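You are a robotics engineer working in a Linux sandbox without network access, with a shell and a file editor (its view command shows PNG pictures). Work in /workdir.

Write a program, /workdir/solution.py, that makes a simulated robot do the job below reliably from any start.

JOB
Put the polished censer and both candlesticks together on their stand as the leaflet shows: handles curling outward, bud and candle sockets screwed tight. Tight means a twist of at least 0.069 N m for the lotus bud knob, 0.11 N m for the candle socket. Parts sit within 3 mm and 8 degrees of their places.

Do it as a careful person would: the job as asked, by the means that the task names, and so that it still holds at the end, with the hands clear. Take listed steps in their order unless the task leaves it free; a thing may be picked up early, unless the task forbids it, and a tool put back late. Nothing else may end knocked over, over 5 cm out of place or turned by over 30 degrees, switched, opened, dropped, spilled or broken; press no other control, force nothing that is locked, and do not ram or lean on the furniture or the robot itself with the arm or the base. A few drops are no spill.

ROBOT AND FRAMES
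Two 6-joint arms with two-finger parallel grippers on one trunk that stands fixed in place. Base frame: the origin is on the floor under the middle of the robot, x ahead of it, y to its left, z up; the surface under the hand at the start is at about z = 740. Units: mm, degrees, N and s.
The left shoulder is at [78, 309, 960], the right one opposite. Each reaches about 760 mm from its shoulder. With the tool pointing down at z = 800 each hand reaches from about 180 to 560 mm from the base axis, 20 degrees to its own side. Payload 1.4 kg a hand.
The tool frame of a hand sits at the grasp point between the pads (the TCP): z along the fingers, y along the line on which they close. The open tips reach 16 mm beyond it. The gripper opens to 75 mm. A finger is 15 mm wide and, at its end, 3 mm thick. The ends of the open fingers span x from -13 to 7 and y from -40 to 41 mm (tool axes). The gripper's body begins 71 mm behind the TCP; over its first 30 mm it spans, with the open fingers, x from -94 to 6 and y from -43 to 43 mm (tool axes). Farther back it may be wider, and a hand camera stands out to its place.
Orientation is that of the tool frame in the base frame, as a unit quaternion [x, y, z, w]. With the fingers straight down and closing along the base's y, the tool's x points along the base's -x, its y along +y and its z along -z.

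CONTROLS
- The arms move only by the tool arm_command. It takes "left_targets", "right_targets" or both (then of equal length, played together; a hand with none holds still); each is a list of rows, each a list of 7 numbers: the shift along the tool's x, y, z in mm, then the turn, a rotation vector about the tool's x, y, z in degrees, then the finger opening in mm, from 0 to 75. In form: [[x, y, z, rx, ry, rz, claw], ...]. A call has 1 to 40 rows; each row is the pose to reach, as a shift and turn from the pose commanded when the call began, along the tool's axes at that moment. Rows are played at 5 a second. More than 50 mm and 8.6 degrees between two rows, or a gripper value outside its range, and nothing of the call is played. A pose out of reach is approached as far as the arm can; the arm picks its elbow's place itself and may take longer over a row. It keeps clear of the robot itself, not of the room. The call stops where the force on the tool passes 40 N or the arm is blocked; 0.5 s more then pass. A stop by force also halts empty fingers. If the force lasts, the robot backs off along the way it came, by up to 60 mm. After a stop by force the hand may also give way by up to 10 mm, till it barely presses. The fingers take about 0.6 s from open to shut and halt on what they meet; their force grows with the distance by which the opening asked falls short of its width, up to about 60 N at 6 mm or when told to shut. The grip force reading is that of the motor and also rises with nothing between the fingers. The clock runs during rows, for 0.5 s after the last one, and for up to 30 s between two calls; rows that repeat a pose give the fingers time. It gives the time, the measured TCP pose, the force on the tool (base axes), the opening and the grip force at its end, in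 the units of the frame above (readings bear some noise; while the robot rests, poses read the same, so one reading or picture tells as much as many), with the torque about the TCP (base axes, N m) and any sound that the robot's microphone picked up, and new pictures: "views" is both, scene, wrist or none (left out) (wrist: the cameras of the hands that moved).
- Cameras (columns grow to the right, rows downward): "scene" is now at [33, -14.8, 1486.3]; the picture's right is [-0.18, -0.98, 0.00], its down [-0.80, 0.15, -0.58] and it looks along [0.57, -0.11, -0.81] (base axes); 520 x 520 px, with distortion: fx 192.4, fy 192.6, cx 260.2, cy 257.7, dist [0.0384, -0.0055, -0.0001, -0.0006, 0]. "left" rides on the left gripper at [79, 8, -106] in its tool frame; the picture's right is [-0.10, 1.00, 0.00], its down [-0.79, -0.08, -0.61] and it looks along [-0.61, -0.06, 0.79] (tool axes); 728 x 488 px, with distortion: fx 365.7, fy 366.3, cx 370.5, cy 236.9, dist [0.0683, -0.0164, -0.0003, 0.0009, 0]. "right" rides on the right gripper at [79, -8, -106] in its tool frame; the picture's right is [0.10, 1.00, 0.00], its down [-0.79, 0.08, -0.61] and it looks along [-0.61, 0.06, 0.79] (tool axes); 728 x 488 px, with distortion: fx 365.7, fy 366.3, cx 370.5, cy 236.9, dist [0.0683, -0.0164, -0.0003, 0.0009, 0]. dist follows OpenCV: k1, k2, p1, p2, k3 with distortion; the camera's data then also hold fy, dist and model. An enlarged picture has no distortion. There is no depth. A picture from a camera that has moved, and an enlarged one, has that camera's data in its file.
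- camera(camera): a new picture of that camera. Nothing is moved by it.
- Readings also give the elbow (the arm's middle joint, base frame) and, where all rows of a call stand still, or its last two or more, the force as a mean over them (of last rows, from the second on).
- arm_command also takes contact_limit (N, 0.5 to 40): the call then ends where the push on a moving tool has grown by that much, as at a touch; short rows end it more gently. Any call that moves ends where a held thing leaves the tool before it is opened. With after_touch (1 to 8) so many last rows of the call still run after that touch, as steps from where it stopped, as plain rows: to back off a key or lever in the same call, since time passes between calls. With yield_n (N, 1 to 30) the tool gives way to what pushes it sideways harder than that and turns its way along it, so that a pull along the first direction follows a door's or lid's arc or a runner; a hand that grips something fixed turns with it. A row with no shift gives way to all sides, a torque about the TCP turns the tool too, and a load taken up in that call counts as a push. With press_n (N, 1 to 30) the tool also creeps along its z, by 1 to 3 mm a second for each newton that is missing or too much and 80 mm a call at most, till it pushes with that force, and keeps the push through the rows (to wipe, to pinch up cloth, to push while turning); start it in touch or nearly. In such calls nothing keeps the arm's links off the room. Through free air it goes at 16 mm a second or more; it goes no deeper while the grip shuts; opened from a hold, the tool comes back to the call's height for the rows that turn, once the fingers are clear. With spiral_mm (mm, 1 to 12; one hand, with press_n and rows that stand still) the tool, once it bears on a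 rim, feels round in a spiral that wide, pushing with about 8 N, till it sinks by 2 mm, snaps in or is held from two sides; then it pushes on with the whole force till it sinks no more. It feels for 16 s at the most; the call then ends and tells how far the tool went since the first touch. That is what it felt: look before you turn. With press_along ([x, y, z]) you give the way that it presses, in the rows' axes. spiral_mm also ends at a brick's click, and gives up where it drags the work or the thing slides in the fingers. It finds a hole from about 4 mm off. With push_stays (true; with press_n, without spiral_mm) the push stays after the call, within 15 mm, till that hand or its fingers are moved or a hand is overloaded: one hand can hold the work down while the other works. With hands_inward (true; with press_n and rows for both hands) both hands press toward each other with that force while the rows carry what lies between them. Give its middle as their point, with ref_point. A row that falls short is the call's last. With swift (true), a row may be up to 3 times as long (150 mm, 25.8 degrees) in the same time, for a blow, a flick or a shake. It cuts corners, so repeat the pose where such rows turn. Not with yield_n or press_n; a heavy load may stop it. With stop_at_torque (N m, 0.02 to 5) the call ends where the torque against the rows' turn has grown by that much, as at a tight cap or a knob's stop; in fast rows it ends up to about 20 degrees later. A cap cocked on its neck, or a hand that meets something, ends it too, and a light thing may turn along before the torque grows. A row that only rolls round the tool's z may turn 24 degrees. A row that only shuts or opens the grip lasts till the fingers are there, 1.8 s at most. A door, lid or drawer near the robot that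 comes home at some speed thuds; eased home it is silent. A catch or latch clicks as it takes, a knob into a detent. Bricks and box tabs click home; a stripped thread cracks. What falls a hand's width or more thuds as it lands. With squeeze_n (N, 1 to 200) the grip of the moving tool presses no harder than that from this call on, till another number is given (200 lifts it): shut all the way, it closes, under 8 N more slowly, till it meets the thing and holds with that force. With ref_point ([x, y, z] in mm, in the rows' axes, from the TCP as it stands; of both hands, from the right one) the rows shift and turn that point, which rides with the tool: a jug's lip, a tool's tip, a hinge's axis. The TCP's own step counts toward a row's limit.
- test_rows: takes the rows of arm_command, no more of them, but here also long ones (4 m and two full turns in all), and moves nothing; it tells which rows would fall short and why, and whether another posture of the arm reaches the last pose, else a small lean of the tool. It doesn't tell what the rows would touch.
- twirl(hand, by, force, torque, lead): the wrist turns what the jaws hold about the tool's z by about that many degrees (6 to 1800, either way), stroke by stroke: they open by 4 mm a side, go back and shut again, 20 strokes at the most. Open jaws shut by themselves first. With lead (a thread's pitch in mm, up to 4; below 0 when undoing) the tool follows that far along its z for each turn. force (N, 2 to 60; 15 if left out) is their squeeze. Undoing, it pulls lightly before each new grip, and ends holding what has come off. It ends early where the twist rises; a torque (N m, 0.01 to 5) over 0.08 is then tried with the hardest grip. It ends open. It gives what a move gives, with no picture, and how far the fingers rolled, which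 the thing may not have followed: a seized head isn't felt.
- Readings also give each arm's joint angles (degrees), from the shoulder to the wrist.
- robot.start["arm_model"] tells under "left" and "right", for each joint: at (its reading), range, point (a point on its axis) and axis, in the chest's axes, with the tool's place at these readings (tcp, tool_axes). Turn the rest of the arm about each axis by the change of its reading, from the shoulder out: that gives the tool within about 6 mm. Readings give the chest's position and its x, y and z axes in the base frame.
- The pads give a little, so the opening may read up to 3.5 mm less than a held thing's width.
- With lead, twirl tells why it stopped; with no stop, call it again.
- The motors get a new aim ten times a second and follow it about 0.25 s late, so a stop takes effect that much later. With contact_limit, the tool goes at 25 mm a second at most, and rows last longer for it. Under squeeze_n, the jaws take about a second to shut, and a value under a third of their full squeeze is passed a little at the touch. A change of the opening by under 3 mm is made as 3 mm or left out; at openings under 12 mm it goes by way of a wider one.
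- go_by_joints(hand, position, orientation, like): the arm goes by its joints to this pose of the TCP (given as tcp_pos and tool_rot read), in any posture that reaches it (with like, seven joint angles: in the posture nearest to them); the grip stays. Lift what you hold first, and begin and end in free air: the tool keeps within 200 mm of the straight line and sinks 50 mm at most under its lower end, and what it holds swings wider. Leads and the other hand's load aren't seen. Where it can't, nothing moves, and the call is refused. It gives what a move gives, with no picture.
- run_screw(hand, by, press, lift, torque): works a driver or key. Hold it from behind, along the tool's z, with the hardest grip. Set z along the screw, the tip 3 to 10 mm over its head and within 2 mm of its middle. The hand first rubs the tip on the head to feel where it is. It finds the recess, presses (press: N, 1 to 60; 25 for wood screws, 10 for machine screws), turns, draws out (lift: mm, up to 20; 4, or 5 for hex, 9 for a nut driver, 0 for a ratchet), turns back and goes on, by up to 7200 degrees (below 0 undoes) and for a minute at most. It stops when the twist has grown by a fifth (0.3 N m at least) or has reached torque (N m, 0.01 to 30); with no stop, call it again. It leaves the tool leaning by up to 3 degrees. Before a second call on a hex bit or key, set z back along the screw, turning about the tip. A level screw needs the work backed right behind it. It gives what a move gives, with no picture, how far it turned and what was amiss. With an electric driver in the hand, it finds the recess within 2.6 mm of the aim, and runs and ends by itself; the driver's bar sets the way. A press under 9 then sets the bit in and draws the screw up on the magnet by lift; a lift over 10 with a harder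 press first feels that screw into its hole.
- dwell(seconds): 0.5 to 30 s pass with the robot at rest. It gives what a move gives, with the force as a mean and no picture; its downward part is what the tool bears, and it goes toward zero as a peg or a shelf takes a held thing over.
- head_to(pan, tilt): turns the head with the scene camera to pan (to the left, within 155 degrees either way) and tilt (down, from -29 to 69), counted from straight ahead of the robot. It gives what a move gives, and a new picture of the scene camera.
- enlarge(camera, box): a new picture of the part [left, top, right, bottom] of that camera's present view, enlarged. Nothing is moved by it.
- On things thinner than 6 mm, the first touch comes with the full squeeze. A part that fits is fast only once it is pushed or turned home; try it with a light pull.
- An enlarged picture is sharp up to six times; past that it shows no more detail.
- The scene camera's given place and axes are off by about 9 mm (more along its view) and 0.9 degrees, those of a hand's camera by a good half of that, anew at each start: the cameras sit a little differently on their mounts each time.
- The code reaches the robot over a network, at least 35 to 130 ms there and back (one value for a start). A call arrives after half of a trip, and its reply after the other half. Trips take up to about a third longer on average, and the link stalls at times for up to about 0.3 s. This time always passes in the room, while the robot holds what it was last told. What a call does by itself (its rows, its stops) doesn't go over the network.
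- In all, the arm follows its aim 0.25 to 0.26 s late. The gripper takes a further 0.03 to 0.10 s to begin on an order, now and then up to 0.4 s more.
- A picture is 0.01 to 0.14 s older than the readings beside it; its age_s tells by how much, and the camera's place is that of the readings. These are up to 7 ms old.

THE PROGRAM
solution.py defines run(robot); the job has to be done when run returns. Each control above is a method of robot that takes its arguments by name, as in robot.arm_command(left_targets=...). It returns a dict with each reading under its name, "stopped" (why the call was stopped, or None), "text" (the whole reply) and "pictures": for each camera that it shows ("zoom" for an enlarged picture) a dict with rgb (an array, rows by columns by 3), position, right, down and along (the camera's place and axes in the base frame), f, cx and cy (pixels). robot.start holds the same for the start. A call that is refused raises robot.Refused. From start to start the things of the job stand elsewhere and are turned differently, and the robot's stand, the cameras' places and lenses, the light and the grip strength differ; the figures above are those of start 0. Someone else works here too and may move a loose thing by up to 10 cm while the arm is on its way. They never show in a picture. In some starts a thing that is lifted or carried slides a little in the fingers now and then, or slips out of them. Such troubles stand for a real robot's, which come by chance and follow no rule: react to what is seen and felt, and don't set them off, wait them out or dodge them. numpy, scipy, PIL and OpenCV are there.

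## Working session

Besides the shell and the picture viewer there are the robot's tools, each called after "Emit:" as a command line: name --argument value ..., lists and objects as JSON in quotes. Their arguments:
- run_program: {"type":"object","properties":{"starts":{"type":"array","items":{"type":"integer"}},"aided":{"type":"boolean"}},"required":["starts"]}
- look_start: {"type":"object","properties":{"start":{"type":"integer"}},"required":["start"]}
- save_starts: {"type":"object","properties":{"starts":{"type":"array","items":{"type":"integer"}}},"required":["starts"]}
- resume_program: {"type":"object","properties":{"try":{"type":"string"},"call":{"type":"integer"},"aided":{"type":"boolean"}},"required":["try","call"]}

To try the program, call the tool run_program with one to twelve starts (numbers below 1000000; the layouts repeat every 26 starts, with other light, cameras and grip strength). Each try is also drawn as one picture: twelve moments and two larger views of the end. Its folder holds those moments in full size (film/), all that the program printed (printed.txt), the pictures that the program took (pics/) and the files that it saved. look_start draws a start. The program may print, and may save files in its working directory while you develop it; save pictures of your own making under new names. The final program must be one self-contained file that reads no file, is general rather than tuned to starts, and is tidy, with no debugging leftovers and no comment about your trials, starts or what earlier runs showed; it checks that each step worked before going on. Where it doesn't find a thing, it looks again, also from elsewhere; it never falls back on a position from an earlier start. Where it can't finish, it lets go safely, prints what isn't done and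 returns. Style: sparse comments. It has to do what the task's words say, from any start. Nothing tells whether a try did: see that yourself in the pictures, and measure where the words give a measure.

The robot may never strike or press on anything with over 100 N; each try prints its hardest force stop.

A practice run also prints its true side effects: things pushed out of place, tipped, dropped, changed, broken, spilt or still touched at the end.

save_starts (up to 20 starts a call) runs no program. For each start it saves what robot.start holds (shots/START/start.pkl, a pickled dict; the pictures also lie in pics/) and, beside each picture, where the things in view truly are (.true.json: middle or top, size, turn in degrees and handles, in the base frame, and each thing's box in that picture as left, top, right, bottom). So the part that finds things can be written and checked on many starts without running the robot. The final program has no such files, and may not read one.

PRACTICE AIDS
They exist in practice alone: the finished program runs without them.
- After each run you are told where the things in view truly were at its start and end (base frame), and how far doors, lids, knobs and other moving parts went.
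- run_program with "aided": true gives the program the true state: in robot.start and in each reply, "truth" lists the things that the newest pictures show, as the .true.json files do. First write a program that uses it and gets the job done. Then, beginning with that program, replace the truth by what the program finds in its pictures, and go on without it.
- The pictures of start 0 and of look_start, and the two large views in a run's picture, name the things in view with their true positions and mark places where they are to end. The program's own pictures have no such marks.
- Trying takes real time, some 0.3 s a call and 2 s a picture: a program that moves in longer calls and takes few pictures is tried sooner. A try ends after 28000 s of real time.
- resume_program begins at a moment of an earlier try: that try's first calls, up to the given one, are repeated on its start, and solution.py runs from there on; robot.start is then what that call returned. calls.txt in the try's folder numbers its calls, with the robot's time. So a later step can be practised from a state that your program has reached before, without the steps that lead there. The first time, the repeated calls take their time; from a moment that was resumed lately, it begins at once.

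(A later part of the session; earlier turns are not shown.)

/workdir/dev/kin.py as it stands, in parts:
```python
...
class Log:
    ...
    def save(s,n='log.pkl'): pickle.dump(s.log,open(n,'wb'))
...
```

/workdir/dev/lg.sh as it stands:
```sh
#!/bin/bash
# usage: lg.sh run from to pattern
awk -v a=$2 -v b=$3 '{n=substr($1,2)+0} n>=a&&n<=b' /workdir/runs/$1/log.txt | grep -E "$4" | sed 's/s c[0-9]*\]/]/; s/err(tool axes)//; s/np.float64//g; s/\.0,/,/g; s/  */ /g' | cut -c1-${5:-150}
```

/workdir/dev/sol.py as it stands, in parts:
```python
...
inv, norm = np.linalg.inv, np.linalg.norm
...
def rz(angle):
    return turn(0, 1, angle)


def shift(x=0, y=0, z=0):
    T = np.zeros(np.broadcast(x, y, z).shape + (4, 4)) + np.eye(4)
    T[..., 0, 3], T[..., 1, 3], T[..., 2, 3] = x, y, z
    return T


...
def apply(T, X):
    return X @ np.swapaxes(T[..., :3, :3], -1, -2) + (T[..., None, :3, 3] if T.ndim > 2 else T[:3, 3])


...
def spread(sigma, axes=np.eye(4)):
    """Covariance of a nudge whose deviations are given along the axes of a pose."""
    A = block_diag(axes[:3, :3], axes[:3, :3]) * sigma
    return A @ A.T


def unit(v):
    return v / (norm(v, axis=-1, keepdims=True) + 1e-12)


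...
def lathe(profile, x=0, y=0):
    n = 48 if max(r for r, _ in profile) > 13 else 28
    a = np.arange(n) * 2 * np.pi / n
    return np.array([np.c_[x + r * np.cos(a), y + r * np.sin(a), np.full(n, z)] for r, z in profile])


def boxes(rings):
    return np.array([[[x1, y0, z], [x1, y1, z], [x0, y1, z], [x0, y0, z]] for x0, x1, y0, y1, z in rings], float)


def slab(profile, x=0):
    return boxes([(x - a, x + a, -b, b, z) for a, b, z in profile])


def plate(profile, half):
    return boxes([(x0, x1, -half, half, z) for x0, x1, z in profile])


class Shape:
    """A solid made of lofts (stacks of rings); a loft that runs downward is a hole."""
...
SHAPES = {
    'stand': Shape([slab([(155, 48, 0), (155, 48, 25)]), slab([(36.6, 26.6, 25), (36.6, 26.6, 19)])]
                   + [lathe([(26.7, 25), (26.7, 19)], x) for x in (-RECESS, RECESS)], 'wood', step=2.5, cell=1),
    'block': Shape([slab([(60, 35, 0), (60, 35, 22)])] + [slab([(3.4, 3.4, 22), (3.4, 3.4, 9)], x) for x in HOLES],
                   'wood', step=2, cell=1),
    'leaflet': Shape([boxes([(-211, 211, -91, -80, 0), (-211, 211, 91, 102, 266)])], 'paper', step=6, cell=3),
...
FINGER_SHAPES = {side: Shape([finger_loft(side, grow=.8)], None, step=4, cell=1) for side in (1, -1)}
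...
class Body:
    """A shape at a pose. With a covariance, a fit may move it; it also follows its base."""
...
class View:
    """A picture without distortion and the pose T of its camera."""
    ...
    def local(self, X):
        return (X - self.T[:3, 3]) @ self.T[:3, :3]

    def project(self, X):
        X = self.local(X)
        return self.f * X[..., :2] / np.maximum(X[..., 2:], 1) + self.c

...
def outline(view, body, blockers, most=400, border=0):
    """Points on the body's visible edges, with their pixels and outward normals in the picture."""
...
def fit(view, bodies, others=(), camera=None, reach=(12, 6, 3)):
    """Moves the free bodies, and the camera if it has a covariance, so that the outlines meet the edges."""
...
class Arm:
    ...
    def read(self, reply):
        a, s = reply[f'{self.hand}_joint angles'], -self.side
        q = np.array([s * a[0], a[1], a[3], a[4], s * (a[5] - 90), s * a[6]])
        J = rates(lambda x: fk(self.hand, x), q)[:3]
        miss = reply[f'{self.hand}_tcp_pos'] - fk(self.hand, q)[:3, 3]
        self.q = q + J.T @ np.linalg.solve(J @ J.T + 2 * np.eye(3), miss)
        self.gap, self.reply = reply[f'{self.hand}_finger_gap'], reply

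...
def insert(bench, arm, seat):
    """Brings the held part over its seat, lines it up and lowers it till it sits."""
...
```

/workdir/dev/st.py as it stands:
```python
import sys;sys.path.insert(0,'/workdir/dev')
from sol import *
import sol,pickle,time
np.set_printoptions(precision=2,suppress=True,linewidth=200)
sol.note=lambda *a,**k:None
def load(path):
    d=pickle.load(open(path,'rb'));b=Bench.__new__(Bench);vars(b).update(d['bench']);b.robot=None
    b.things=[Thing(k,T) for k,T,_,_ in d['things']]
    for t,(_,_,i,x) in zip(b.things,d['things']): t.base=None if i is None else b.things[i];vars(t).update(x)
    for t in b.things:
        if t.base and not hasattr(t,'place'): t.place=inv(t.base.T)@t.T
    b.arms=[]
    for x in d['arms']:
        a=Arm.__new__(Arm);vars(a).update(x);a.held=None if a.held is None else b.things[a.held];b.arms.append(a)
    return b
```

```bash
cd /workdir; for s in 11 14 12 0; do echo == $s; dev/lg.sh 043_start$s 0 9999 "bring handle|TROUBLE|DONE handle|viewpoint|shove" 175; done
```

```text
== 11
[311 503] bring handle left 2.83 [501.28 324.67 778.7 ] False
[330 537] viewpoint right 10.97 23.47 275.85 [ 49. -4. 129. 40. 33. 72.]
[512 725] TROUBLE the handle does not go in [([521, 379, 779.0], -35, 0), ([424, -56, 873.0], -90, 3)]
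[521 741] viewpoint right 3.76 21.17 303.73 [57. 61. 50. 31. -5. -2.]
[607 840] bring handle left 2.82 [532.64 371.84 778.7 ] False
[622 866] viewpoint right 5.10 23.34 318.12 [ 63. -7. 125. 45. 39. 71.]
[784 1031] TROUBLE the handle does not go in [([423, -56, 874.0], -94, 2), ([489, 333, 779.0], -36, 0)]
[793 1049] viewpoint right -7.13 20.01 360.22 [62. 56. 54. 31. 25. 34.]
[826 1092] bring handle left 3.44 [531.99 371.05 778.7 ] False
[839 1116] viewpoint right 2.36 22.49 313.40 [ 67. -3. 121. 52. 48. 84.]
[876 1158] DONE handle 0.69 0.74 [([422, -58, 843.0], -92, 0), ([487, 331, 779.0], -35, 0)]
[876 1158] bring handle left 12.11 [499.61 323.16 778.7 ] True
[883 1175] TROUBLE the handle is not where it was [([422, -58, 843.0], -92, 0), ([499, 326, 783.0], -34, 21)]
[896 1184] bring handle left 12.77 [499.35 323.57 778.7 ] True
[914 1208] TROUBLE the handle is not between the fingers [([422, -58, 843.0], -92, 0), ([494, 335, 779.0], -30, 5)]
[930 1220] bring handle left 14.22 [503.72 327.22 778.7 ] True
[950 1246] TROUBLE the handle is not between the fingers [([422, -58, 843.0], -92, 0), ([500, 338, 779.0], -27, 5)]
[966 1257] bring handle left 14.09 [509.1 329.76 778.7 ] True
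[971 1267] TROUBLE the handle is not where it was [([422, -58, 843.0], -92, 0), ([508, 335, 781.0], -28, 19)]
[984 1275] bring handle left 14.22 [509.86 330.15 778.7 ] True
[998 1295] TROUBLE the handle is not between the fingers [([422, -58, 843.0], -92, 0), ([505, 341, 779.0], -24, 5)]
[1014 1307] bring handle left 17.99 [514.26 333.5 778.7 ] True
[1032 1331] TROUBLE the handle is not between the fingers [([422, -58, 843.0], -92, 0), ([523, 349, 779.0], -14, 0)]
[1048 1343] bring handle left 12.34 [531.92 343.07 778.7 ] True
[1062 1364] viewpoint right 47.06 19.04 339.14 [67. 59. 50. 32. 33. 40.]
[1102 1412] TROUBLE the left arm did not get to its goal [([422, -58, 843.0], -92, 0), ([545, 345, 924.0], -104, 7)]
[1111 1431] viewpoint right -11.47 21.55 334.05 [52. 60. 48. 32. -5. -1.]
[1157 1487] bring handle left 12.98 [532.59 341.98 778.7 ] True
[1172 1510] viewpoint right 44.80 22.82 455.35 [75. 41. 67. 34. 27. 38.]
[1227 1575] TROUBLE the left arm did not get to its goal [([422, -58, 843.0], -92, 0), ([562, 351, 920.0], -104, 9)]
[1235 1593] viewpoint right -5.51 12.99 275.98 [ 52. 68. 42. 30. -32. -31.]
[1275 1643] bring handle left 16.46 [531.58 341.1 778.7 ] True
[1289 1666] viewpoint right 49.81 16.12 321.88 [68. 60. 56. 13. 11. 14.]
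[1342 1726] TROUBLE the left arm did not get to its goal [([422, -58, 843.0], -92, 0), ([542, 347, 907.0], -104, 7)]
[1351 1745] viewpoint right -6.81 18.07 337.39 [50. 55. 62. 20. -5. -2.]
[1393 1796] bring handle left 17.14 [530.27 340.78 778.7 ] True
[1409 1820] viewpoint right 45.03 21.95 412.44 [74. 47. 62. 34. 34. 43.]
[1464 1881] TROUBLE the left arm did not get to its goal [([422, -58, 843.0], -92, 0), ([577, 359, 885.0], -108, 20)]
[1473 1902] viewpoint right 48.07 25.31 424.80 [73. 59. 37. 52. 5. 15.]
[1513 1950] bring handle left 16.84 [521.94 353.18 778.7 ] True
[1526 1974] viewpoint right 49.86 21.01 373.03 [69. 50. 62. 28. 32. 39.]
[1581 2038] TROUBLE the left arm did not get to its goal [([422, -58, 843.0], -92, 0), ([539, 353, 926.0], -106, 5)]
[1589 2058] viewpoint right 47.36 24.61 368.36 [66. 64. 31. 58. 30. 52.]
[1621 2098] bring handle left 15.18 [520.88 353.9 778.7 ] True
[1636 2124] viewpoint right 49.01 20.05 460.75 [76. 37. 79. 25. 25. 35.]
[1685 2181] DONE handle 0.58 0.92 [([422, -58, 843.0], -92, 0), ([505, 341, 779.0], -106, 0)]
[1685 2181] bring handle left 5.19 [513.01 334.36 778.7 ] False
[1686 2183] TROUBLE the right arm did not get to its goal [([422, -58, 843.0], -92, 0), ([505, 341, 779.0], -106, 0)]
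== 14
[169 221] TROUBLE the bud is not where it was [([426, -342, 750.0], -39, 90)]
[211 274] TROUBLE the right arm stopped in row 5 (right hand): the held thing left the tool; the commanded pose is now the measured one [([397, -365, 755.0], -60, 0)]
[349 525] bring handle left 6.85 [502.06 319.74 778.7 ] False
[368 558] viewpoint right 2.41 17.69 309.79 [ 60. 6. 125. 29. 26. 57.]
[582 786] TROUBLE the handle does not go in [([476, 372, 779.0], 3, 0), ([432, -51, 873.0], -97, 2)]
[607 817] bring handle left 6.97 [499.5 376.85 778.7 ] False
[623 842] viewpoint right -2.11 26.18 270.24 [ 50. 8. 116. 50. 31. 85.]
[721 945] TROUBLE the bowl is not where it was [([430, -52, 855.0], -91, 2), ([401, 336, 747.0], 18, 69)]
[768 998] bring handle left 7.65 [502.13 320. 778.7 ] False
[782 1022] viewpoint right 5.10 23.34 318.12 [ 60. -5. 125. 39. 39. 66.]
[851 1099] DONE handle 0.46 0.62 [([434, -54, 843.0], -92, 0), ([401, 336, 747.0], 18, 69)]
[851 1099] bring handle left 12.10 [424.72 340.97 746.81] True
[867 1122] viewpoint right 37.62 23.76 500.66 [77. 30. 84. 36. 23. 41.]
[910 1172] DONE handle 0.47 0.94 [([434, -54, 843.0], -92, 0), ([462, 382, 779.0], 93, 0)]
[910 1172] bring handle left 2.09 [484.1 389.39 778.7 ] False
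[927 1206] viewpoint right 8.08 15.25 365.42 [ 77. 11. 117. 32. 34. 64.]
[969 1255] DONE handle 0.55 -0.04 [([434, -54, 843.0], -92, 0), ([437, 54, 843.0], 88, 0)]
[1355 1873] TROUBLE the socket is not where it was [([434, -115, 872.0], 180, 0), ([662, -368, 751.0], 52, 88)]
== 12
[131 205] TROUBLE the plinth is not between the fingers [([652, -147, 751.0], -55, 0)]
[247 358] TROUBLE the lid is not where it was [([342, -189, 758.0], 172, 0)]
[441 705] bring handle left 0.83 [530.43 273.69 778.7 ] False
[455 730] viewpoint right 18.54 20.92 345.22 [ 80. 13. 108. 48. 40. 73.]
[493 775] DONE handle 0.49 0.69 [([538, 325, 779.0], -5, 0), ([373, 83, 843.0], -97, 0)]
[493 775] bring handle left 1.77 [536.28 329.68 778.7 ] False
[509 806] viewpoint right 30.34 28.68 398.78 [79. 15. 89. 69. 39. 80.]
[660 965] TROUBLE the handle does not go in [([386, 189, 875.0], 82, 3), ([373, 83, 843.0], -97, 0)]
[669 982] viewpoint right -9.11 13.51 271.51 [41. 66. 52. 17. -1. -4.]
[711 1033] bring handle left 2.11 [529.15 273.6 778.7 ] False
[727 1059] viewpoint right 27.43 23.08 393.18 [78. 18. 97. 64. 27. 89.]
[885 1222] TROUBLE the handle does not go in [([385, 195, 878.0], 84, 3), ([373, 83, 843.0], -97, 0)]
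[894 1239] viewpoint right -2.46 14.04 348.27 [ 33. 55. 68. 14. -13. -16.]
[938 1291] bring handle left 2.82 [527.98 275.02 778.7 ] False
[955 1319] viewpoint right 36.29 22.85 361.62 [ 70. 14. 106. 51. 29. 70.]
[1019 1385] DONE handle 0.50 0.75 [([387, 189, 843.0], 84, 0), ([373, 83, 843.0], -96, 0)]
[1120 1522] viewpoint left -1.05 15.74 300.87 [ 30. 22. 123. 33. 35. 86.]
== 0
[207 370] viewpoint right 15.12 19.65 321.18 [ 33. 37. 94. 30. -27. -59.]
[429 761] bring handle left 2.55 [620.32 267.32 778.7 ] False
[442 785] viewpoint right 18.50 21.65 298.70 [ 72. 20. 101. 46. 34. 64.]
[659 1032] TROUBLE the handle does not go in [([367, 96, 874.0], -97, 1), ([616, 196, 779.0], -2, 0)]
[668 1050] viewpoint right -12.70 13.37 354.94 [ 32. 56. 64. 19. -28. -35.]
[719 1114] bring handle left 3.37 [619.14 267.34 778.7 ] False
[734 1140] viewpoint right 16.13 24.00 363.62 [ 78. 15. 101. 67. 30. 92.]
[777 1194] DONE handle 0.70 0.97 [([369, 96, 843.0], -95, 0), ([615, 196, 779.0], -2, 0)]
[777 1194] bring handle left 5.86 [619.19 211.59 778.7 ] False
[790 1217] TROUBLE the handle cannot be put there as it is held [([369, 96, 843.0], -95, 0), ([613, 197, 805.0], -2, 1)]
[797 1225] viewpoint right -8.25 12.35 428.01 [ 24. 59. 56. 47. -35. -66.]
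[836 1272] bring handle left 5.73 [618.29 267.58 778.7 ] False
[852 1300] viewpoint right 37.04 14.90 363.05 [ 74. 15. 112. 41. 35. 65.]
[895 1352] DONE handle 0.49 0.87 [([370, 96, 843.0], -95, 0), ([379, 202, 843.0], 86, 0)]
```

```bash
cd /workdir; dev/lg.sh 043_start11 325 430 "picked|held|across|over|entry|seated" 140; ls runs/043_start11/a03* | head -20
```

```text
[326 528] picked handle [-0.53 0.79 0.03 -0.2 0.09 -1.11] 5.50 6
[328 530] held handle gap 5.5 [-1.3 2.4 0.7] tilt 1 0
[334 543] held handle gap 5.5 [-2.8 0.4 2.3] tilt 0 0
[335 543] across 0.29 0.39 635.97 [-0.8 -0.1 -0.7 -0.1 -0.1 0.1] [ 2.5 -0.4 -2.1 0.6 0.7 -0.2]
[337 546] held handle gap 5.5 [-1. 0.1 -0. ] tilt 0 1
[338 546] across 0.32 0.46 613.22 [-1.3 -0.5 -0.4 -0. 0. 0.1] [-0.2 0. -0.1 0. -0.1 0.1]
[338 546] over [ 0.69 0.27 6.34 -0.37 -0.11 -0.44]
[348 558] held handle gap 5.5 [-0.9 0.4 0.6] tilt 1 1
[349 558] across 0.30 0.49 597.36 [-0.7 0.7 -0.1 0. 0. 0.1] [ 0.5 -0.1 -0.5 0.2 0.1 -0. ]
[349 558] over [-0.36 -1.43 5.68 -0.65 0.15 -0.67]
[364 576] held handle gap 5.5 [-0.5 0.8 -0.3] tilt 1 1
[365 576] across 0.30 0.48 605.14 [-0.3 1.2 0.2 0. -0. 0.1] [ 0. -0. 0. 0.1 0.4 0.1]
[365 576] over [ 0.72 -1.49 4.99 -0.61 0.09 -0.27]
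[377 591] entry [-0.44 -0.37 -0.91 0.09 0.51 -0.18]
[378 591] held handle gap 5.5 [-0.3 0.3 0.1] tilt 1 0
[379 591] across 0.33 0.53 580.94 [-0.5 1.2 0.4 0. 0. 0.1] [ 0.2 -0.1 -0. 0. 0.1 -0.2]
[379 591] entry [ 0.19 0.28 -0.64 -0.19 0.57 -0.1 ]
[382 595] held handle gap 5.5 [-0.3 0.6 0.3] tilt 0 1
[383 595] across 0.27 0.36 636.56 [-0.3 1.3 0.2 0. -0. 0.1] [0.7 0. 1.1 0.2 0.8 0.1]
[385 598] held handle gap 5.5 [-0.1 0.7 0.5] tilt 0 1
[386 598] across 0.31 0.47 605.80 [ 0. 2. 0.4 0. -0. 0.1] [-0.4 -0.2 0.2 0.4 -1.3 -0.1]
[386 598] over [-1.63 -1.27 6.36 -0.91 0.36 -0.23]
[388 600] held handle gap 5.5 [-0.4 0.1 -0.1] tilt 1 2
[389 600] across 0.29 0.46 606.26 [ 0.3 2.1 0.2 0. -0. 0.1] [ 0.8 -0.1 0.2 0.2 0.2 0. ]
[389 600] over [ 1.18 -0.88 6.18 -0.77 -0.14 -0.28]
[391 604] entry [-0.64 0.52 -2.01 -0.19 0.67 -0.28]
[392 604] held handle gap 5.5 [ 0.4 -0.1 0.2] tilt 1 1
[393 604] across 0.31 0.50 595.00 [-0.2 2.1 0.5 0. 0. 0.2] [ 0.2 -0.1 -0.2 0. 0.3 -0.3]
[393 604] entry [-0.4 0.84 -0.89 -0.03 0.76 0.07]
[396 608] held handle gap 5.5 [-0.8 -0.3 0.3] tilt 0 1
[397 608] across 0.27 0.40 610.22 [-0.2 1.5 0.1 0. -0.1 0.1] [ 0.5 -0.2 0.9 0.5 -0.3 -0.2]
[399 611] held handle gap 5.5 [ 0.1 -0.6 0.2] tilt 0 2
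[400 611] across 0.29 0.45 605.64 [-0.4 1.1 0.2 0. -0. 0.1] [-0.4 -0.2 0.2 0.5 0.2 -0.3]
[400 611] over [ 0.39 -0.03 7.44 0.11 0.23 0.09]
[408 620] held handle gap 5.5 [-1.2 -0.1 0.2] tilt 1 2
[409 620] across 0.30 0.42 599.19 [ 0.1 1.7 0.2 0. -0.1 0.1] [ 0.9 -0.2 0. 0.6 0.3 -0.2]
[409 620] over [ 0.6 -1.37 7.57 -0.2 0.58 -0.21]
[412 625] entry [-0.48 0.03 -2.24 0.5 1.37 -0.16]
[413 625] held handle gap 5.5 [0.4 0.1 0.5] tilt 1 2
[414 625] across 0.31 0.54 552.24 [ 0.1 2.3 0.4 -0. -0. 0.1] [-0.1 -0. 0.3 -0. -0.5 -0.4]
[414 625] entry [-0.62 -0.33 -1.36 -0.38 1.16 0.24]
[417 629] held handle gap 5.5 [-0.8 0.1 -0.3] tilt 0 3
[418 629] across 0.26 0.41 613.83 [-0.2 1.6 0.3 0. -0.1 0.1] [ 0.8 -0.3 0.3 0.7 1. -0.3]
[420 632] held handle gap 5.5 [-0.8 -0.4 0.3] tilt 0 3
[421 632] across 0.29 0.46 597.25 [-0.1 1.7 0.2 -0. -0.1 0.1] [ 0.2 -0.1 0.4 0.4 -0.1 -0.1]
[421 632] over [-0.35 -1.32 6.39 0.01 0.38 -0.07]
[425 636] held handle gap 5.5 [-0.6 0.2 -0.1] tilt 0 3
[426 636] across 0.28 0.44 594.89 [ 0.2 2.1 0.2 0. -0.1 0.1] [ 0.5 -0.1 0.1 0.5 0.1 -0.1]
[426 636] over [ 1.17 -2.72 6.72 -0.2 0.09 -0.37]
[428 640] entry [-0.24 -1.6 -1.78 0.41 0.92 -0.37]
[429 640] held handle gap 5.5 [-0.2 0.1 0.7] tilt 1 2
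[430 640] across 0.28 0.55 569.91 [ 0.4 2.7 0.2 -0.1 -0. 0.1] [0.2 0.1 0.2 0.1 0.1 0. ]
[430 640] entry [-0.34 -0.83 -1.31 0.1 0.7 -0.44]
runs/043_start11/a0335.jpg
runs/043_start11/a0338.jpg
runs/043_start11/a0349.jpg
runs/043_start11/a0365.jpg
runs/043_start11/a0379.jpg
runs/043_start11/a0383.jpg
runs/043_start11/a0386.jpg
runs/043_start11/a0389.jpg
runs/043_start11/a0393.jpg
runs/043_start11/a0397.jpg
```

```bash
cd /workdir; cat > /tmp/ac.py <<'E'
import sys;sys.path.insert(0,'/workdir/dev')
from st import *
from PIL import Image,ImageDraw
def crop(path,half=17,out=480,ov=False):
    d=pickle.load(open(path,'rb'));v=View(dict(rgb=d['rgb'],f=d['f'],cx=d['c'][0],cy=d['c'][1]),d['T'])
    bodies=[Body(SHAPES[k],T) for k,T in d['bodies']];h=bodies[-1]
    u=v.project(h.T[:3,3]);px=v.f/v.local(h.T[:3,3])[2];r=half*px
    im=Image.fromarray(d['rgb']).transform((out,out),Image.EXTENT,(u[0]-r+.5,u[1]-r+.5,u[0]+r+.5,u[1]+r+.5),Image.BICUBIC)
    im=im.point(lambda x:255*(x/255)**.7)
    dr=ImageDraw.Draw(im)
    if ov:
        for b in bodies:
            for p in outline(v,b,bodies,3000).u:
                x,y=(p-u+r)*out/2/r;dr.ellipse((x-1,y-1,x+1,y+1),fill=(255,0,255))
    dr.text((4,4),path[-22:]);return im
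if __name__=='__main__':
    fs=sys.argv[1:];n=len(fs);S=1440//n if n>3 else 480
    M=Image.new('RGB',(S*n,2*S))
    for i,f in enumerate(fs):
        r,c=f.split(':');p=f'/workdir/runs/{r}/across{int(c):04d}.pkl'
        M.paste(crop(p,out=S),(S*i,0));M.paste(crop(p,out=S,ov=True),(S*i,S))
    M.save('/tmp/m.jpg',quality=92)
E
cp /tmp/ac.py dev/ac.py; python dev/ac.py 043_start11:365 043_start11:379 043_start11:393
```

```text
(no output)
```

View /tmp/m.jpg

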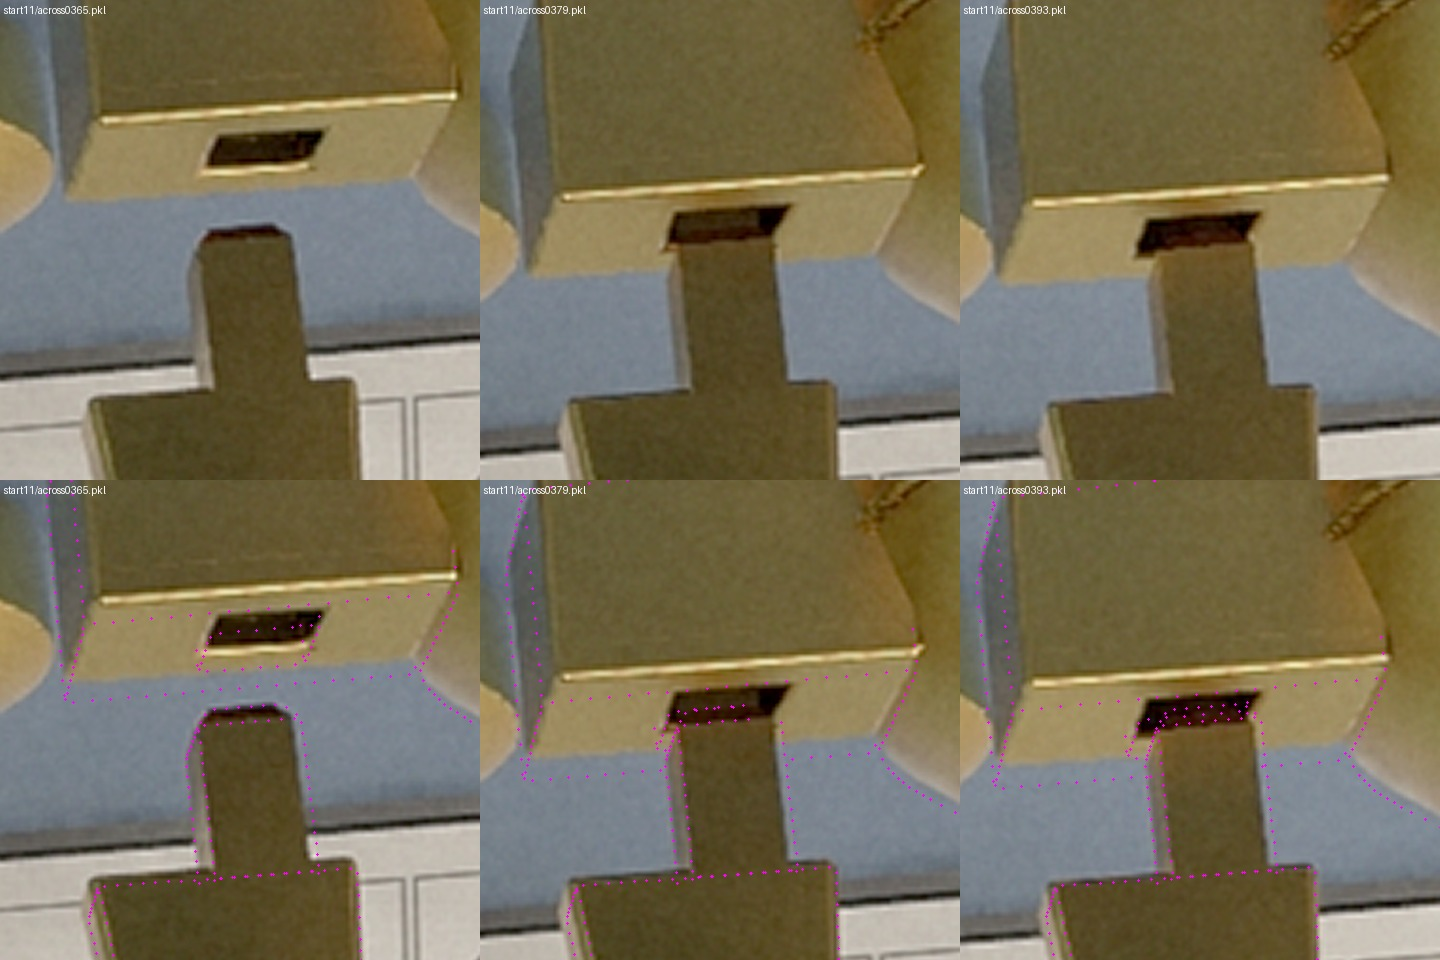

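```bash
cd /workdir; python - <<'E'
from PIL import Image
a=Image.open('runs/043_start11/a0365.jpg');b=Image.open('runs/043_start12/a0'+sorted(__import__('os').listdir('runs/043_start12'))[12][2:]);print(a.size,b.size,b.filename)
M=Image.new('RGB',(1600,800));M.paste(a.resize((800,800),Image.BICUBIC),(0,0));M.paste(b.resize((800,800),Image.BICUBIC),(800,0));M.save('/tmp/m.jpg',quality=92)
E
```

```text
(728, 485) (728, 485) runs/043_start12/a0561.jpg
```

View /tmp/m.jpg

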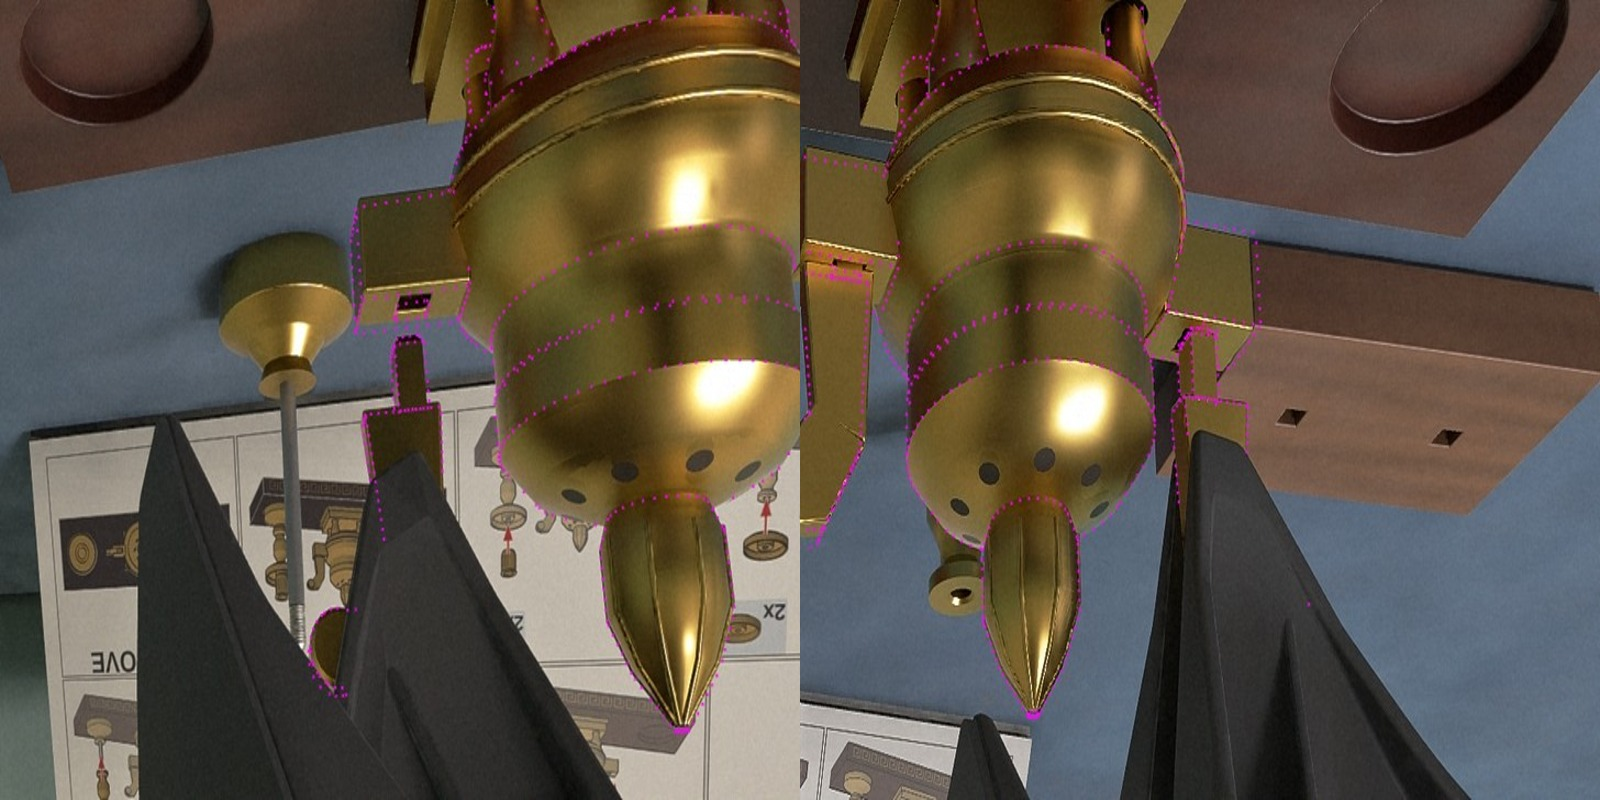

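```bash
cd /workdir; ls runs/043_start11/pics | sed -n '1,3p'; ls runs/043_start11/pics | grep -E "^0?(364|378|392)"; python - <<'E'
from PIL import Image
import glob
M=Image.new('RGB',(1500,1000))
for i,n in enumerate((364,378,392)):
    a=Image.open(f'runs/043_start11/o{n:04d}.jpg').crop((290,100,450,260)).resize((500,500),Image.BICUBIC);M.paste(a,(500*i,0))
M.paste(Image.open('runs/043_start11/o0364.jpg'),(0,505));M.paste(Image.open('runs/043_start12/o0560.jpg'),(740,505))
M.save('/tmp/m.jpg',quality=92)
E
```

```text
000_left.json
000_left.png
000_right.json
378_zoom.json
378_zoom.png
```

View /tmp/m.jpg

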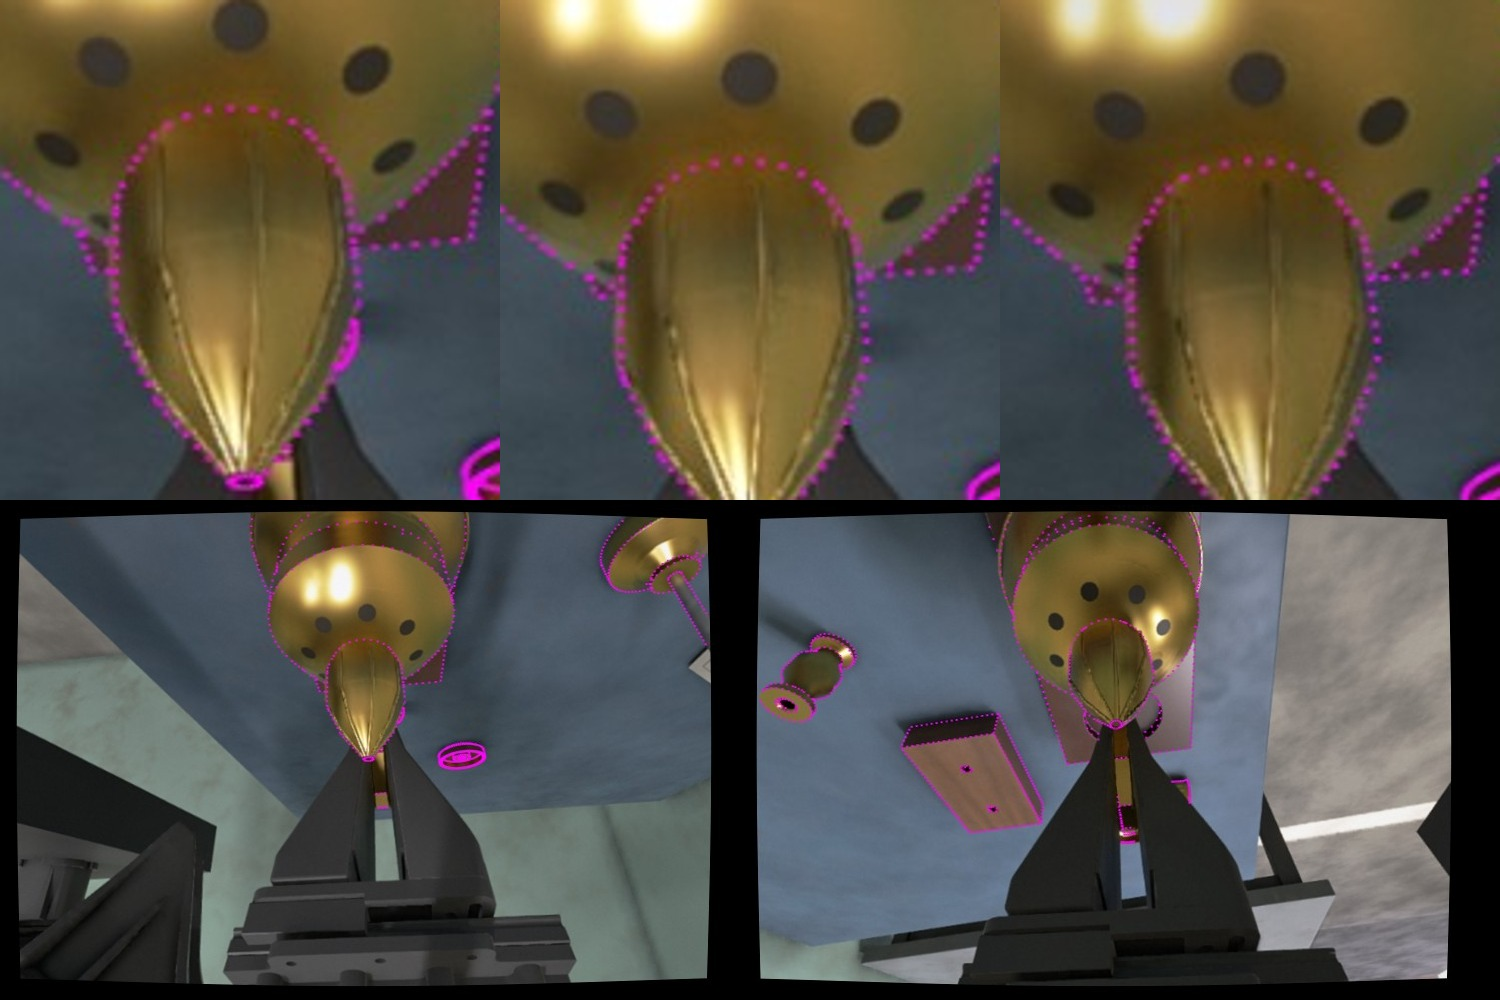

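```bash
cd /workdir; cat > dev/t_ear.py <<'E'
import sys;sys.path.insert(0,'/workdir/dev')
from st import *
import glob
S=[];last=None
for f in sorted(glob.glob('/workdir/runs/04[13]*/across*.pkl')):
    d=pickle.load(open(f,'rb'))
    if d['bodies'][0][0]=='block' or not any(k=='bowl' for k,_ in d['bodies']) or d['gap']>16: continue
    if last is not None and norm(last-d['T'][:3,3])<15: continue
    last=d['T'][:3,3];S.append((f,d))
print(len(S))
def earshape(x1,w,z0,z1,hx,h,hy):
    return Shape([boxes([(30,x1,-w,w,z0),(30,x1,-w,w,z1)]),slab([(h,hy,z1),(h,hy,z1-13)],hx)],step=.5)
BODY=Shape([lathe([(14.6, 17.9), (32.7, 28.8), (36.5, 37.8), (36.5, 43.6), (33.9, 51.9), (27.4, 58.1),(27, 68.8)])])
P=[]
for f,d in S:
    v=View(dict(rgb=d['rgb'],f=d['f'],cx=d['c'][0],cy=d['c'][1]),d['T'])
    bs=[Body(SHAPES[k],T) for k,T in d['bodies']];bowl=[T for k,T in d['bodies'] if k=='bowl'][0];h=bs[-1]
    if apply(inv(bowl),h.T[:3,3])[0]<0: bowl=bowl@rz(180)
    oth=[b for b in bs if b.shape is not SHAPES['bowl']]+[Body(BODY,bowl)]+[Body(Sh,d['tool']@shift(y=s*d['gap']/2)) for s,Sh in FINGER_SHAPES.items()]
    P.append((f,v,bowl,oth,h))
def run(p,show=False):
    sh=earshape(*p);tot=0
    for f,v,bowl,oth,h in P:
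        px=v.f/v.local(h.T[:3,3])[2];T0=v.T
        b=Body(sh,bowl,spread((1.5,.3,1.5,.3,.3,.3),bowl));fit(v,[b],oth,reach=np.array([2.4,1.2,.6,.4])*px);v.T=T0;tot+=b.score
        if show:
            e=apply(inv(bowl),T0[:3,3])-(44,0,53)
            print(f[14:],'%.2f'%b.score,'elev %.0f off %.0f'%(np.degrees(np.arcsin(e[2]/norm(e))),np.degrees(np.arctan2(e[0],abs(e[1])))),apply(inv(bowl)@b.T,np.array([44.2,0,53.3]))-(44.2,0,53.3))
    return tot/len(P)
if __name__=='__main__':
    p=np.array([56,6.9,36.7,53.3,44.2,3.4,3.35]);best=run(p);print(best)
    for step in (.6,.3,.15):
        for i in (0,1,2,5,6):
            for s in (1,-1):
                while 1:
                    q=p.copy();q[i]+=s*step;r=run(q)
                    if r>best: p,best=q,r
                    else: break
        print(step,p,best,flush=True)
    run(p,True)
E
OPENBLAS_NUM_THREADS=1 timeout 560 python dev/t_ear.py
```

```text
25
0.6680437220865297
0.6 [56.    6.9  36.7  53.3  44.2   3.4   2.15] 0.6842876581066172
0.3 [56.3   6.9  36.7  53.3  44.2   3.4   2.45] 0.6870041094065228
0.15 [56.15  7.05 37.   53.3  44.2   3.4   2.45] 0.7208148706280174
041_start1/across0360.pkl 0.76 elev 16 off 18 [-0.24 -0.12 -0.72]
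041_start1/across0412.pkl 0.76 elev 15 off -11 [-1.52  0.14 -0.24]
041_start4/across0399.pkl 0.88 elev 24 off 2 [-0.15 -0.15 -1.45]
041_start4/across0612.pkl 0.81 elev 22 off -13 [-0.99  0.08 -0.44]
041_start6/across0351.pkl 0.77 elev 19 off -20 [-1.18  0.12 -0.44]
041_start6/across0421.pkl 0.80 elev 22 off 13 [ 0.03 -0.09 -0.72]
041_start6/across0471.pkl 0.74 elev 17 off -17 [-0.52  0.17 -0.24]
041_start6/across0539.pkl 0.78 elev 21 off -25 [-0.56  0.15 -0.38]
041_start8/across0406.pkl 0.78 elev 20 off 11 [-0.7  -0.29 -1.36]
041_start8/across0662.pkl 0.67 elev 15 off 8 [-0.06 -0.24 -1.25]
041_start8/across0768.pkl 0.76 elev 27 off -6 [-0.31  0.04 -0.37]
043_start0/across0447.pkl 0.68 elev 22 off 19 [-0.64 -0.23 -0.67]
043_start0/across0739.pkl 0.78 elev 24 off 17 [-0.15 -0.08 -0.66]
043_start0/across0857.pkl 0.68 elev 15 off -37 [-0.8   0.02 -0.43]
043_start11/across0335.pkl 0.82 elev 23 off 11 [-0.28 -0.24 -1.05]
043_start11/across0627.pkl 0.72 elev 23 off 6 [ 0.24 -0.23 -1.02]
043_start12/across0460.pkl 0.81 elev 21 off 21 [-0.34 -0.18 -0.43]
043_start12/across0514.pkl 0.75 elev 29 off -30 [-1.41 -0.03  0.04]
043_start12/across0732.pkl 0.71 elev 23 off -27 [-1.16 -0.05  0.02]
043_start12/across0960.pkl 0.67 elev 23 off -38 [-0.36  0.03 -0.33]
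043_start12/across1125.pkl 0.00 elev 2 off 65 [ 0.    0.   -0.09]
043_start14/across0373.pkl 0.72 elev 19 off 3 [-0.8  -0.25 -1.94]
043_start14/across0628.pkl 0.71 elev 28 off 1 [ 0.36 -0.18 -1.17]
043_start14/across0787.pkl 0.73 elev 24 off 6 [ 0.51 -0.35 -1.44]
043_start14/across0932.pkl 0.74 elev 16 off -10 [-0.81  0.13 -0.63]
```

```bash
cd /workdir; cat > dev/t_ear2.py <<'E'
import sys;sys.path.insert(0,'/workdir/dev')
from st import *
import glob,re
EARS=Shape([boxes([(30,56.15,-7.05,7.05,37),(30,56.15,-7.05,7.05,53.3)]),slab([(3.4,2.9,53.3),(3.4,2.9,40)],44.2)],step=.5)
BODY=Shape([lathe([(14.6, 17.9), (32.7, 28.8), (36.5, 37.8), (36.5, 43.6), (33.9, 51.9), (27.4, 58.1),(27, 68.8)])])
def prep(f):
    d=pickle.load(open(f,'rb'))
    if d['bodies'][0][0]=='block' or not any(k=='bowl' for k,_ in d['bodies']) or d['gap']>16: return
    v=View(dict(rgb=d['rgb'],f=d['f'],cx=d['c'][0],cy=d['c'][1]),d['T'])
    bs=[Body(SHAPES[k],T) for k,T in d['bodies']];bowl=[T for k,T in d['bodies'] if k=='bowl'][0];h=bs[-1]
    if apply(inv(bowl),h.T[:3,3])[0]<0: bowl=bowl@rz(180)
    oth=[b for b in bs[:-1] if b.shape is not SHAPES['bowl']]+[Body(BODY,bowl)]+[Body(Sh,d['tool']@shift(y=s*d['gap']/2)) for s,Sh in FINGER_SHAPES.items()]
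    return v,bowl,oth,h,d
if __name__=='__main__':
  for run in sys.argv[1:]:
    ls=open(f'/workdir/runs/{run}/log.txt').read().split('\n');out=[]
    for a,b,c in zip(ls,ls[1:],ls[2:]):
        if '] across' in a and '] entry' in b:
            n=int(a[1:].split()[0]);r=prep(f'/workdir/runs/{run}/across{n:04d}.pkl')
            if not r: continue
            v,bowl,oth,h,d=r;px=v.f/v.local(h.T[:3,3])[2]
            e=Body(EARS,bowl,spread((1.5,.1,1.5,.3,.3,.3),bowl));fit(v,[e],oth+[h],reach=np.array([2.4,1.2,.6,.4])*px)
            tip=apply(inv(e.T),h.T[:3,3])-(44.2,0,53.3);s=unit(apply(inv(e.T),v.T[:3,3])-(44.2,0,53.3));on=tip-s*tip[2]/s[2]
            ty=np.sign(d['tool'][:3,1]@bowl[:3,1])
            out.append(f"{n}:{'IN ' if '] seated' in c else ''}{tip.round(1)}>{on[:2].round(1)}".replace('  ',' '))
    print(run,'; '.join(out))
E
OPENBLAS_NUM_THREADS=1 timeout 560 python dev/t_ear2.py 043_start11 043_start12 043_start14 043_start0
```

```text
043_start11 379:[0.5 0.4 1. ]>[0.1 2.8]; 393:[-0.1 -0.1 0.8]>[-0.4 1.7]; 414:[ 1.2 -0.4 0.4]>[1.1 0.6]; 430:[ 1.8 -0.1 0.6]>[1.6 1.3]; 461:[ 0.2 -0.2 0.2]>[0.1 0.1]; 484:[ 3.6 -0.8 0.6]>[3.3 0.4]; 510:[-2. -0.3 0.4]>[-2.1 0.6]; 642:[-0.5 0.3 1. ]>[-0.7 2.6]; 662:[ 0.3 -0.7 0.9]>[0.1 1.2]; 689:[0.2 0.2 0.7]>[0.1 1.8]; 708:[0.9 1.4 0.6]>[0.8 2.7]; 748:[-0.5 0.2 0.4]>[-0.6 1.2]; 767:[3.6 0.1 0.4]>[3.5 0.9]; 782:[-2.5 0.1 0.5]>[-2.6 1.2]; 869:IN [ 0. -1.7 -7.2]>[ 0.8 -18.4]
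043_start12 486:IN [ 0.6 -1.8 -4.7]>[ 4.7 -13.3]; 533:[ 2.1 -0.4 -1.1]>[1.1 1.4]; 561:[ 1. -0.3 -1.2]>[-0.1 1.6]; 579:[ 3.2 -0.4 -1. ]>[2.3 1.2]; 602:[ 2.4 0.6 -1.1]>[1.4 2.4]; 615:[-0.6 -0.2 -1.1]>[-1.6 1.5]; 638:[ 3.1 -0.3 -0.7]>[2.5 0.8]; 658:[-3.4 0.3 -1. ]>[-4.3 1.8]; 748:[ 0.7 0.6 -1.3]>[-0.6 3.3]; 767:[ 0.9 0.2 -1.4]>[-0.6 3.1]; 783:[-7.3 0.5 5.3]>[ -1.5 -10.5]; 812:[ 3.4 1.2 -1.3]>[1.9 4. ]; 835:[-2.  1. -1.5]>[-3.7 4.2]; 860:[ 3.4 1.2 -1.3]>[2. 3.9]; 883:[-2.7 0.1 -1.9]>[-4.8 4. ]; 977:[ 2.3 0.3 -1. ]>[0.9 2.3]; 994:[ 1.9 1.1 -1.7]>[-0.5 4.5]; 1012:IN [ 0.8 -0.3 -4.7]>[-5.8 8.5]; 1166:IN [ 70.5  1.8 -65.5]>[1569.  677.6]
043_start14 412:[-1.3 -1.4 1.4]>[-1.5 2.5]; 435:[ 0.3 -1.2 1.2]>[0.2 2. ]; 457:[ 0.5 -2.4 0.9]>[0.3 0.2]; 491:[ 1.7 -0.3 0.9]>[1.6 2.2]; 517:[-2.7 0.4 0.8]>[-2.8 2.8]; 555:[4.2 0.2 0.7]>[4.1 2.1]; 580:[-3.3 0.5 0.7]>[-3.4 2.4]; 636:[-2.5 -0.5 0.9]>[-2.5 1.2]; 676:[-1.1 -2.2 0.8]>[-1.1 -0.7]; 718:[-1. -1.4 0.6]>[-0.9 -0.3]; 831:IN [ 0.1 -2.1 -5.9]>[ 1.5 -14.9]; 962:IN [ 0.4 0.9 -7.7]>[-3.9 27.1]
043_start0 468:[0.8 0.4 1.2]>[-0.2 3.2]; 499:[1.5 0.2 0.8]>[0.8 2.1]; 529:[1.2 0.3 0.4]>[0.9 1.2]; 559:[ 2.5 -0.3 0.4]>[2.1 0.7]; 600:[-0.4 -0.1 0.1]>[-0.5 0.2]; 628:[ 4.3 -0.1 0.9]>[3.6 2.1]; 657:[-1.9 0.8 0.7]>[-2.5 2.5]; 770:IN [-0.3 -1.4 -3.3]>[ 1.8 -8.5]; 888:IN [ 1.1 -0.1 -4.7]>[-9.1 13.7]
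```

```bash
cd /workdir; cat > dev/t_peg.py <<'E'
import sys;sys.path.insert(0,'/workdir/dev')
from t_ear2 import *
P=[];last=None
for f in sorted(glob.glob('/workdir/runs/04[13]*/across*.pkl')):
    d=pickle.load(open(f,'rb'))
    if last is not None and norm(last-d['T'][:3,3])<15: continue
    last=d['T'][:3,3];r=prep(f)
    if r: P.append(r)
def shape(p):
    t,c,h,L,a0,a1,b0,b1,w=p
    return Shape([slab([(t, t, 0), (h, h, c), (h, h, L)]),
                     plate([(a0, a1, L), (b0, b1, 36.5), (-3.5, 12.9, 42), (-1.6, 15.6, 45.1), (.3, 13.4, 48.2),
                            (1.9, 12.8, 50.8), (3.7, 13.5, 53.7), (5.1, 15.5, 56), (17.5, 17.7, 57.4)], w),
                     plate([(19.2 - 6.4 * np.cos(a), 19.2 + 6.4 * np.cos(a), 50.8 + 6.4 * np.sin(a))
                            for a in np.linspace(-1.4, 1.4, 9)], 3.4)], step=.8, crease=21.5)
def run(p):
    sh=shape(p);tot=0
    for v,bowl,oth,h,d in P:
        px=v.f/v.local(h.T[:3,3])[2];T0=v.T
        b=Body(sh,h.T,spread((1,.25,1,1,2,1),h.T));fit(v,[b],oth,reach=np.array([1.2,.6,.4])*px);v.T=T0;tot+=b.score
    return tot/len(P)
p=np.array([2.3,1.5,3.2,12.9,-5.5,10.5,-3.9,8.1,3.2]);best=run(p);print(len(P),best)
for step in (.4,.2,.1):
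    for i in range(len(p)):
        for s in (1,-1):
            while 1:
                q=p.copy();q[i]+=s*step;r=run(q)
                if r>best+.0005: p,best=q,r
                else: break
    print(step,p,best,flush=True)
E
OPENBLAS_NUM_THREADS=1 timeout 560 python dev/t_peg.py; ls runs/043_start11/a07* runs/043_start11/a08* | head -30
```

```text
26 0.4394889155374147
0.4 [ 1.1  1.9  2.8 12.5 -5.5 10.5 -3.9  8.1  2.8] 0.5268694709750832
0.2 [ 1.1  1.5  3.  12.3 -5.7 10.7 -3.9  7.9  2.8] 0.5546813809462754
0.1 [ 1.4  1.5  2.9 12.3 -5.7 10.7 -3.9  7.9  2.5] 0.571967606857156
runs/043_start11/a0700.jpg
runs/043_start11/a0708.jpg
runs/043_start11/a0712.jpg
runs/043_start11/a0715.jpg
runs/043_start11/a0723.jpg
runs/043_start11/a0739.jpg
runs/043_start11/a0748.jpg
runs/043_start11/a0752.jpg
runs/043_start11/a0755.jpg
runs/043_start11/a0762.jpg
runs/043_start11/a0767.jpg
runs/043_start11/a0771.jpg
runs/043_start11/a0774.jpg
runs/043_start11/a0778.jpg
runs/043_start11/a0782.jpg
runs/043_start11/a0798.jpg
runs/043_start11/a0801.jpg
runs/043_start11/a0808.jpg
runs/043_start11/a0844.jpg
runs/043_start11/a0847.jpg
runs/043_start11/a0855.jpg
runs/043_start11/a0862.jpg
runs/043_start11/a0869.jpg
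```

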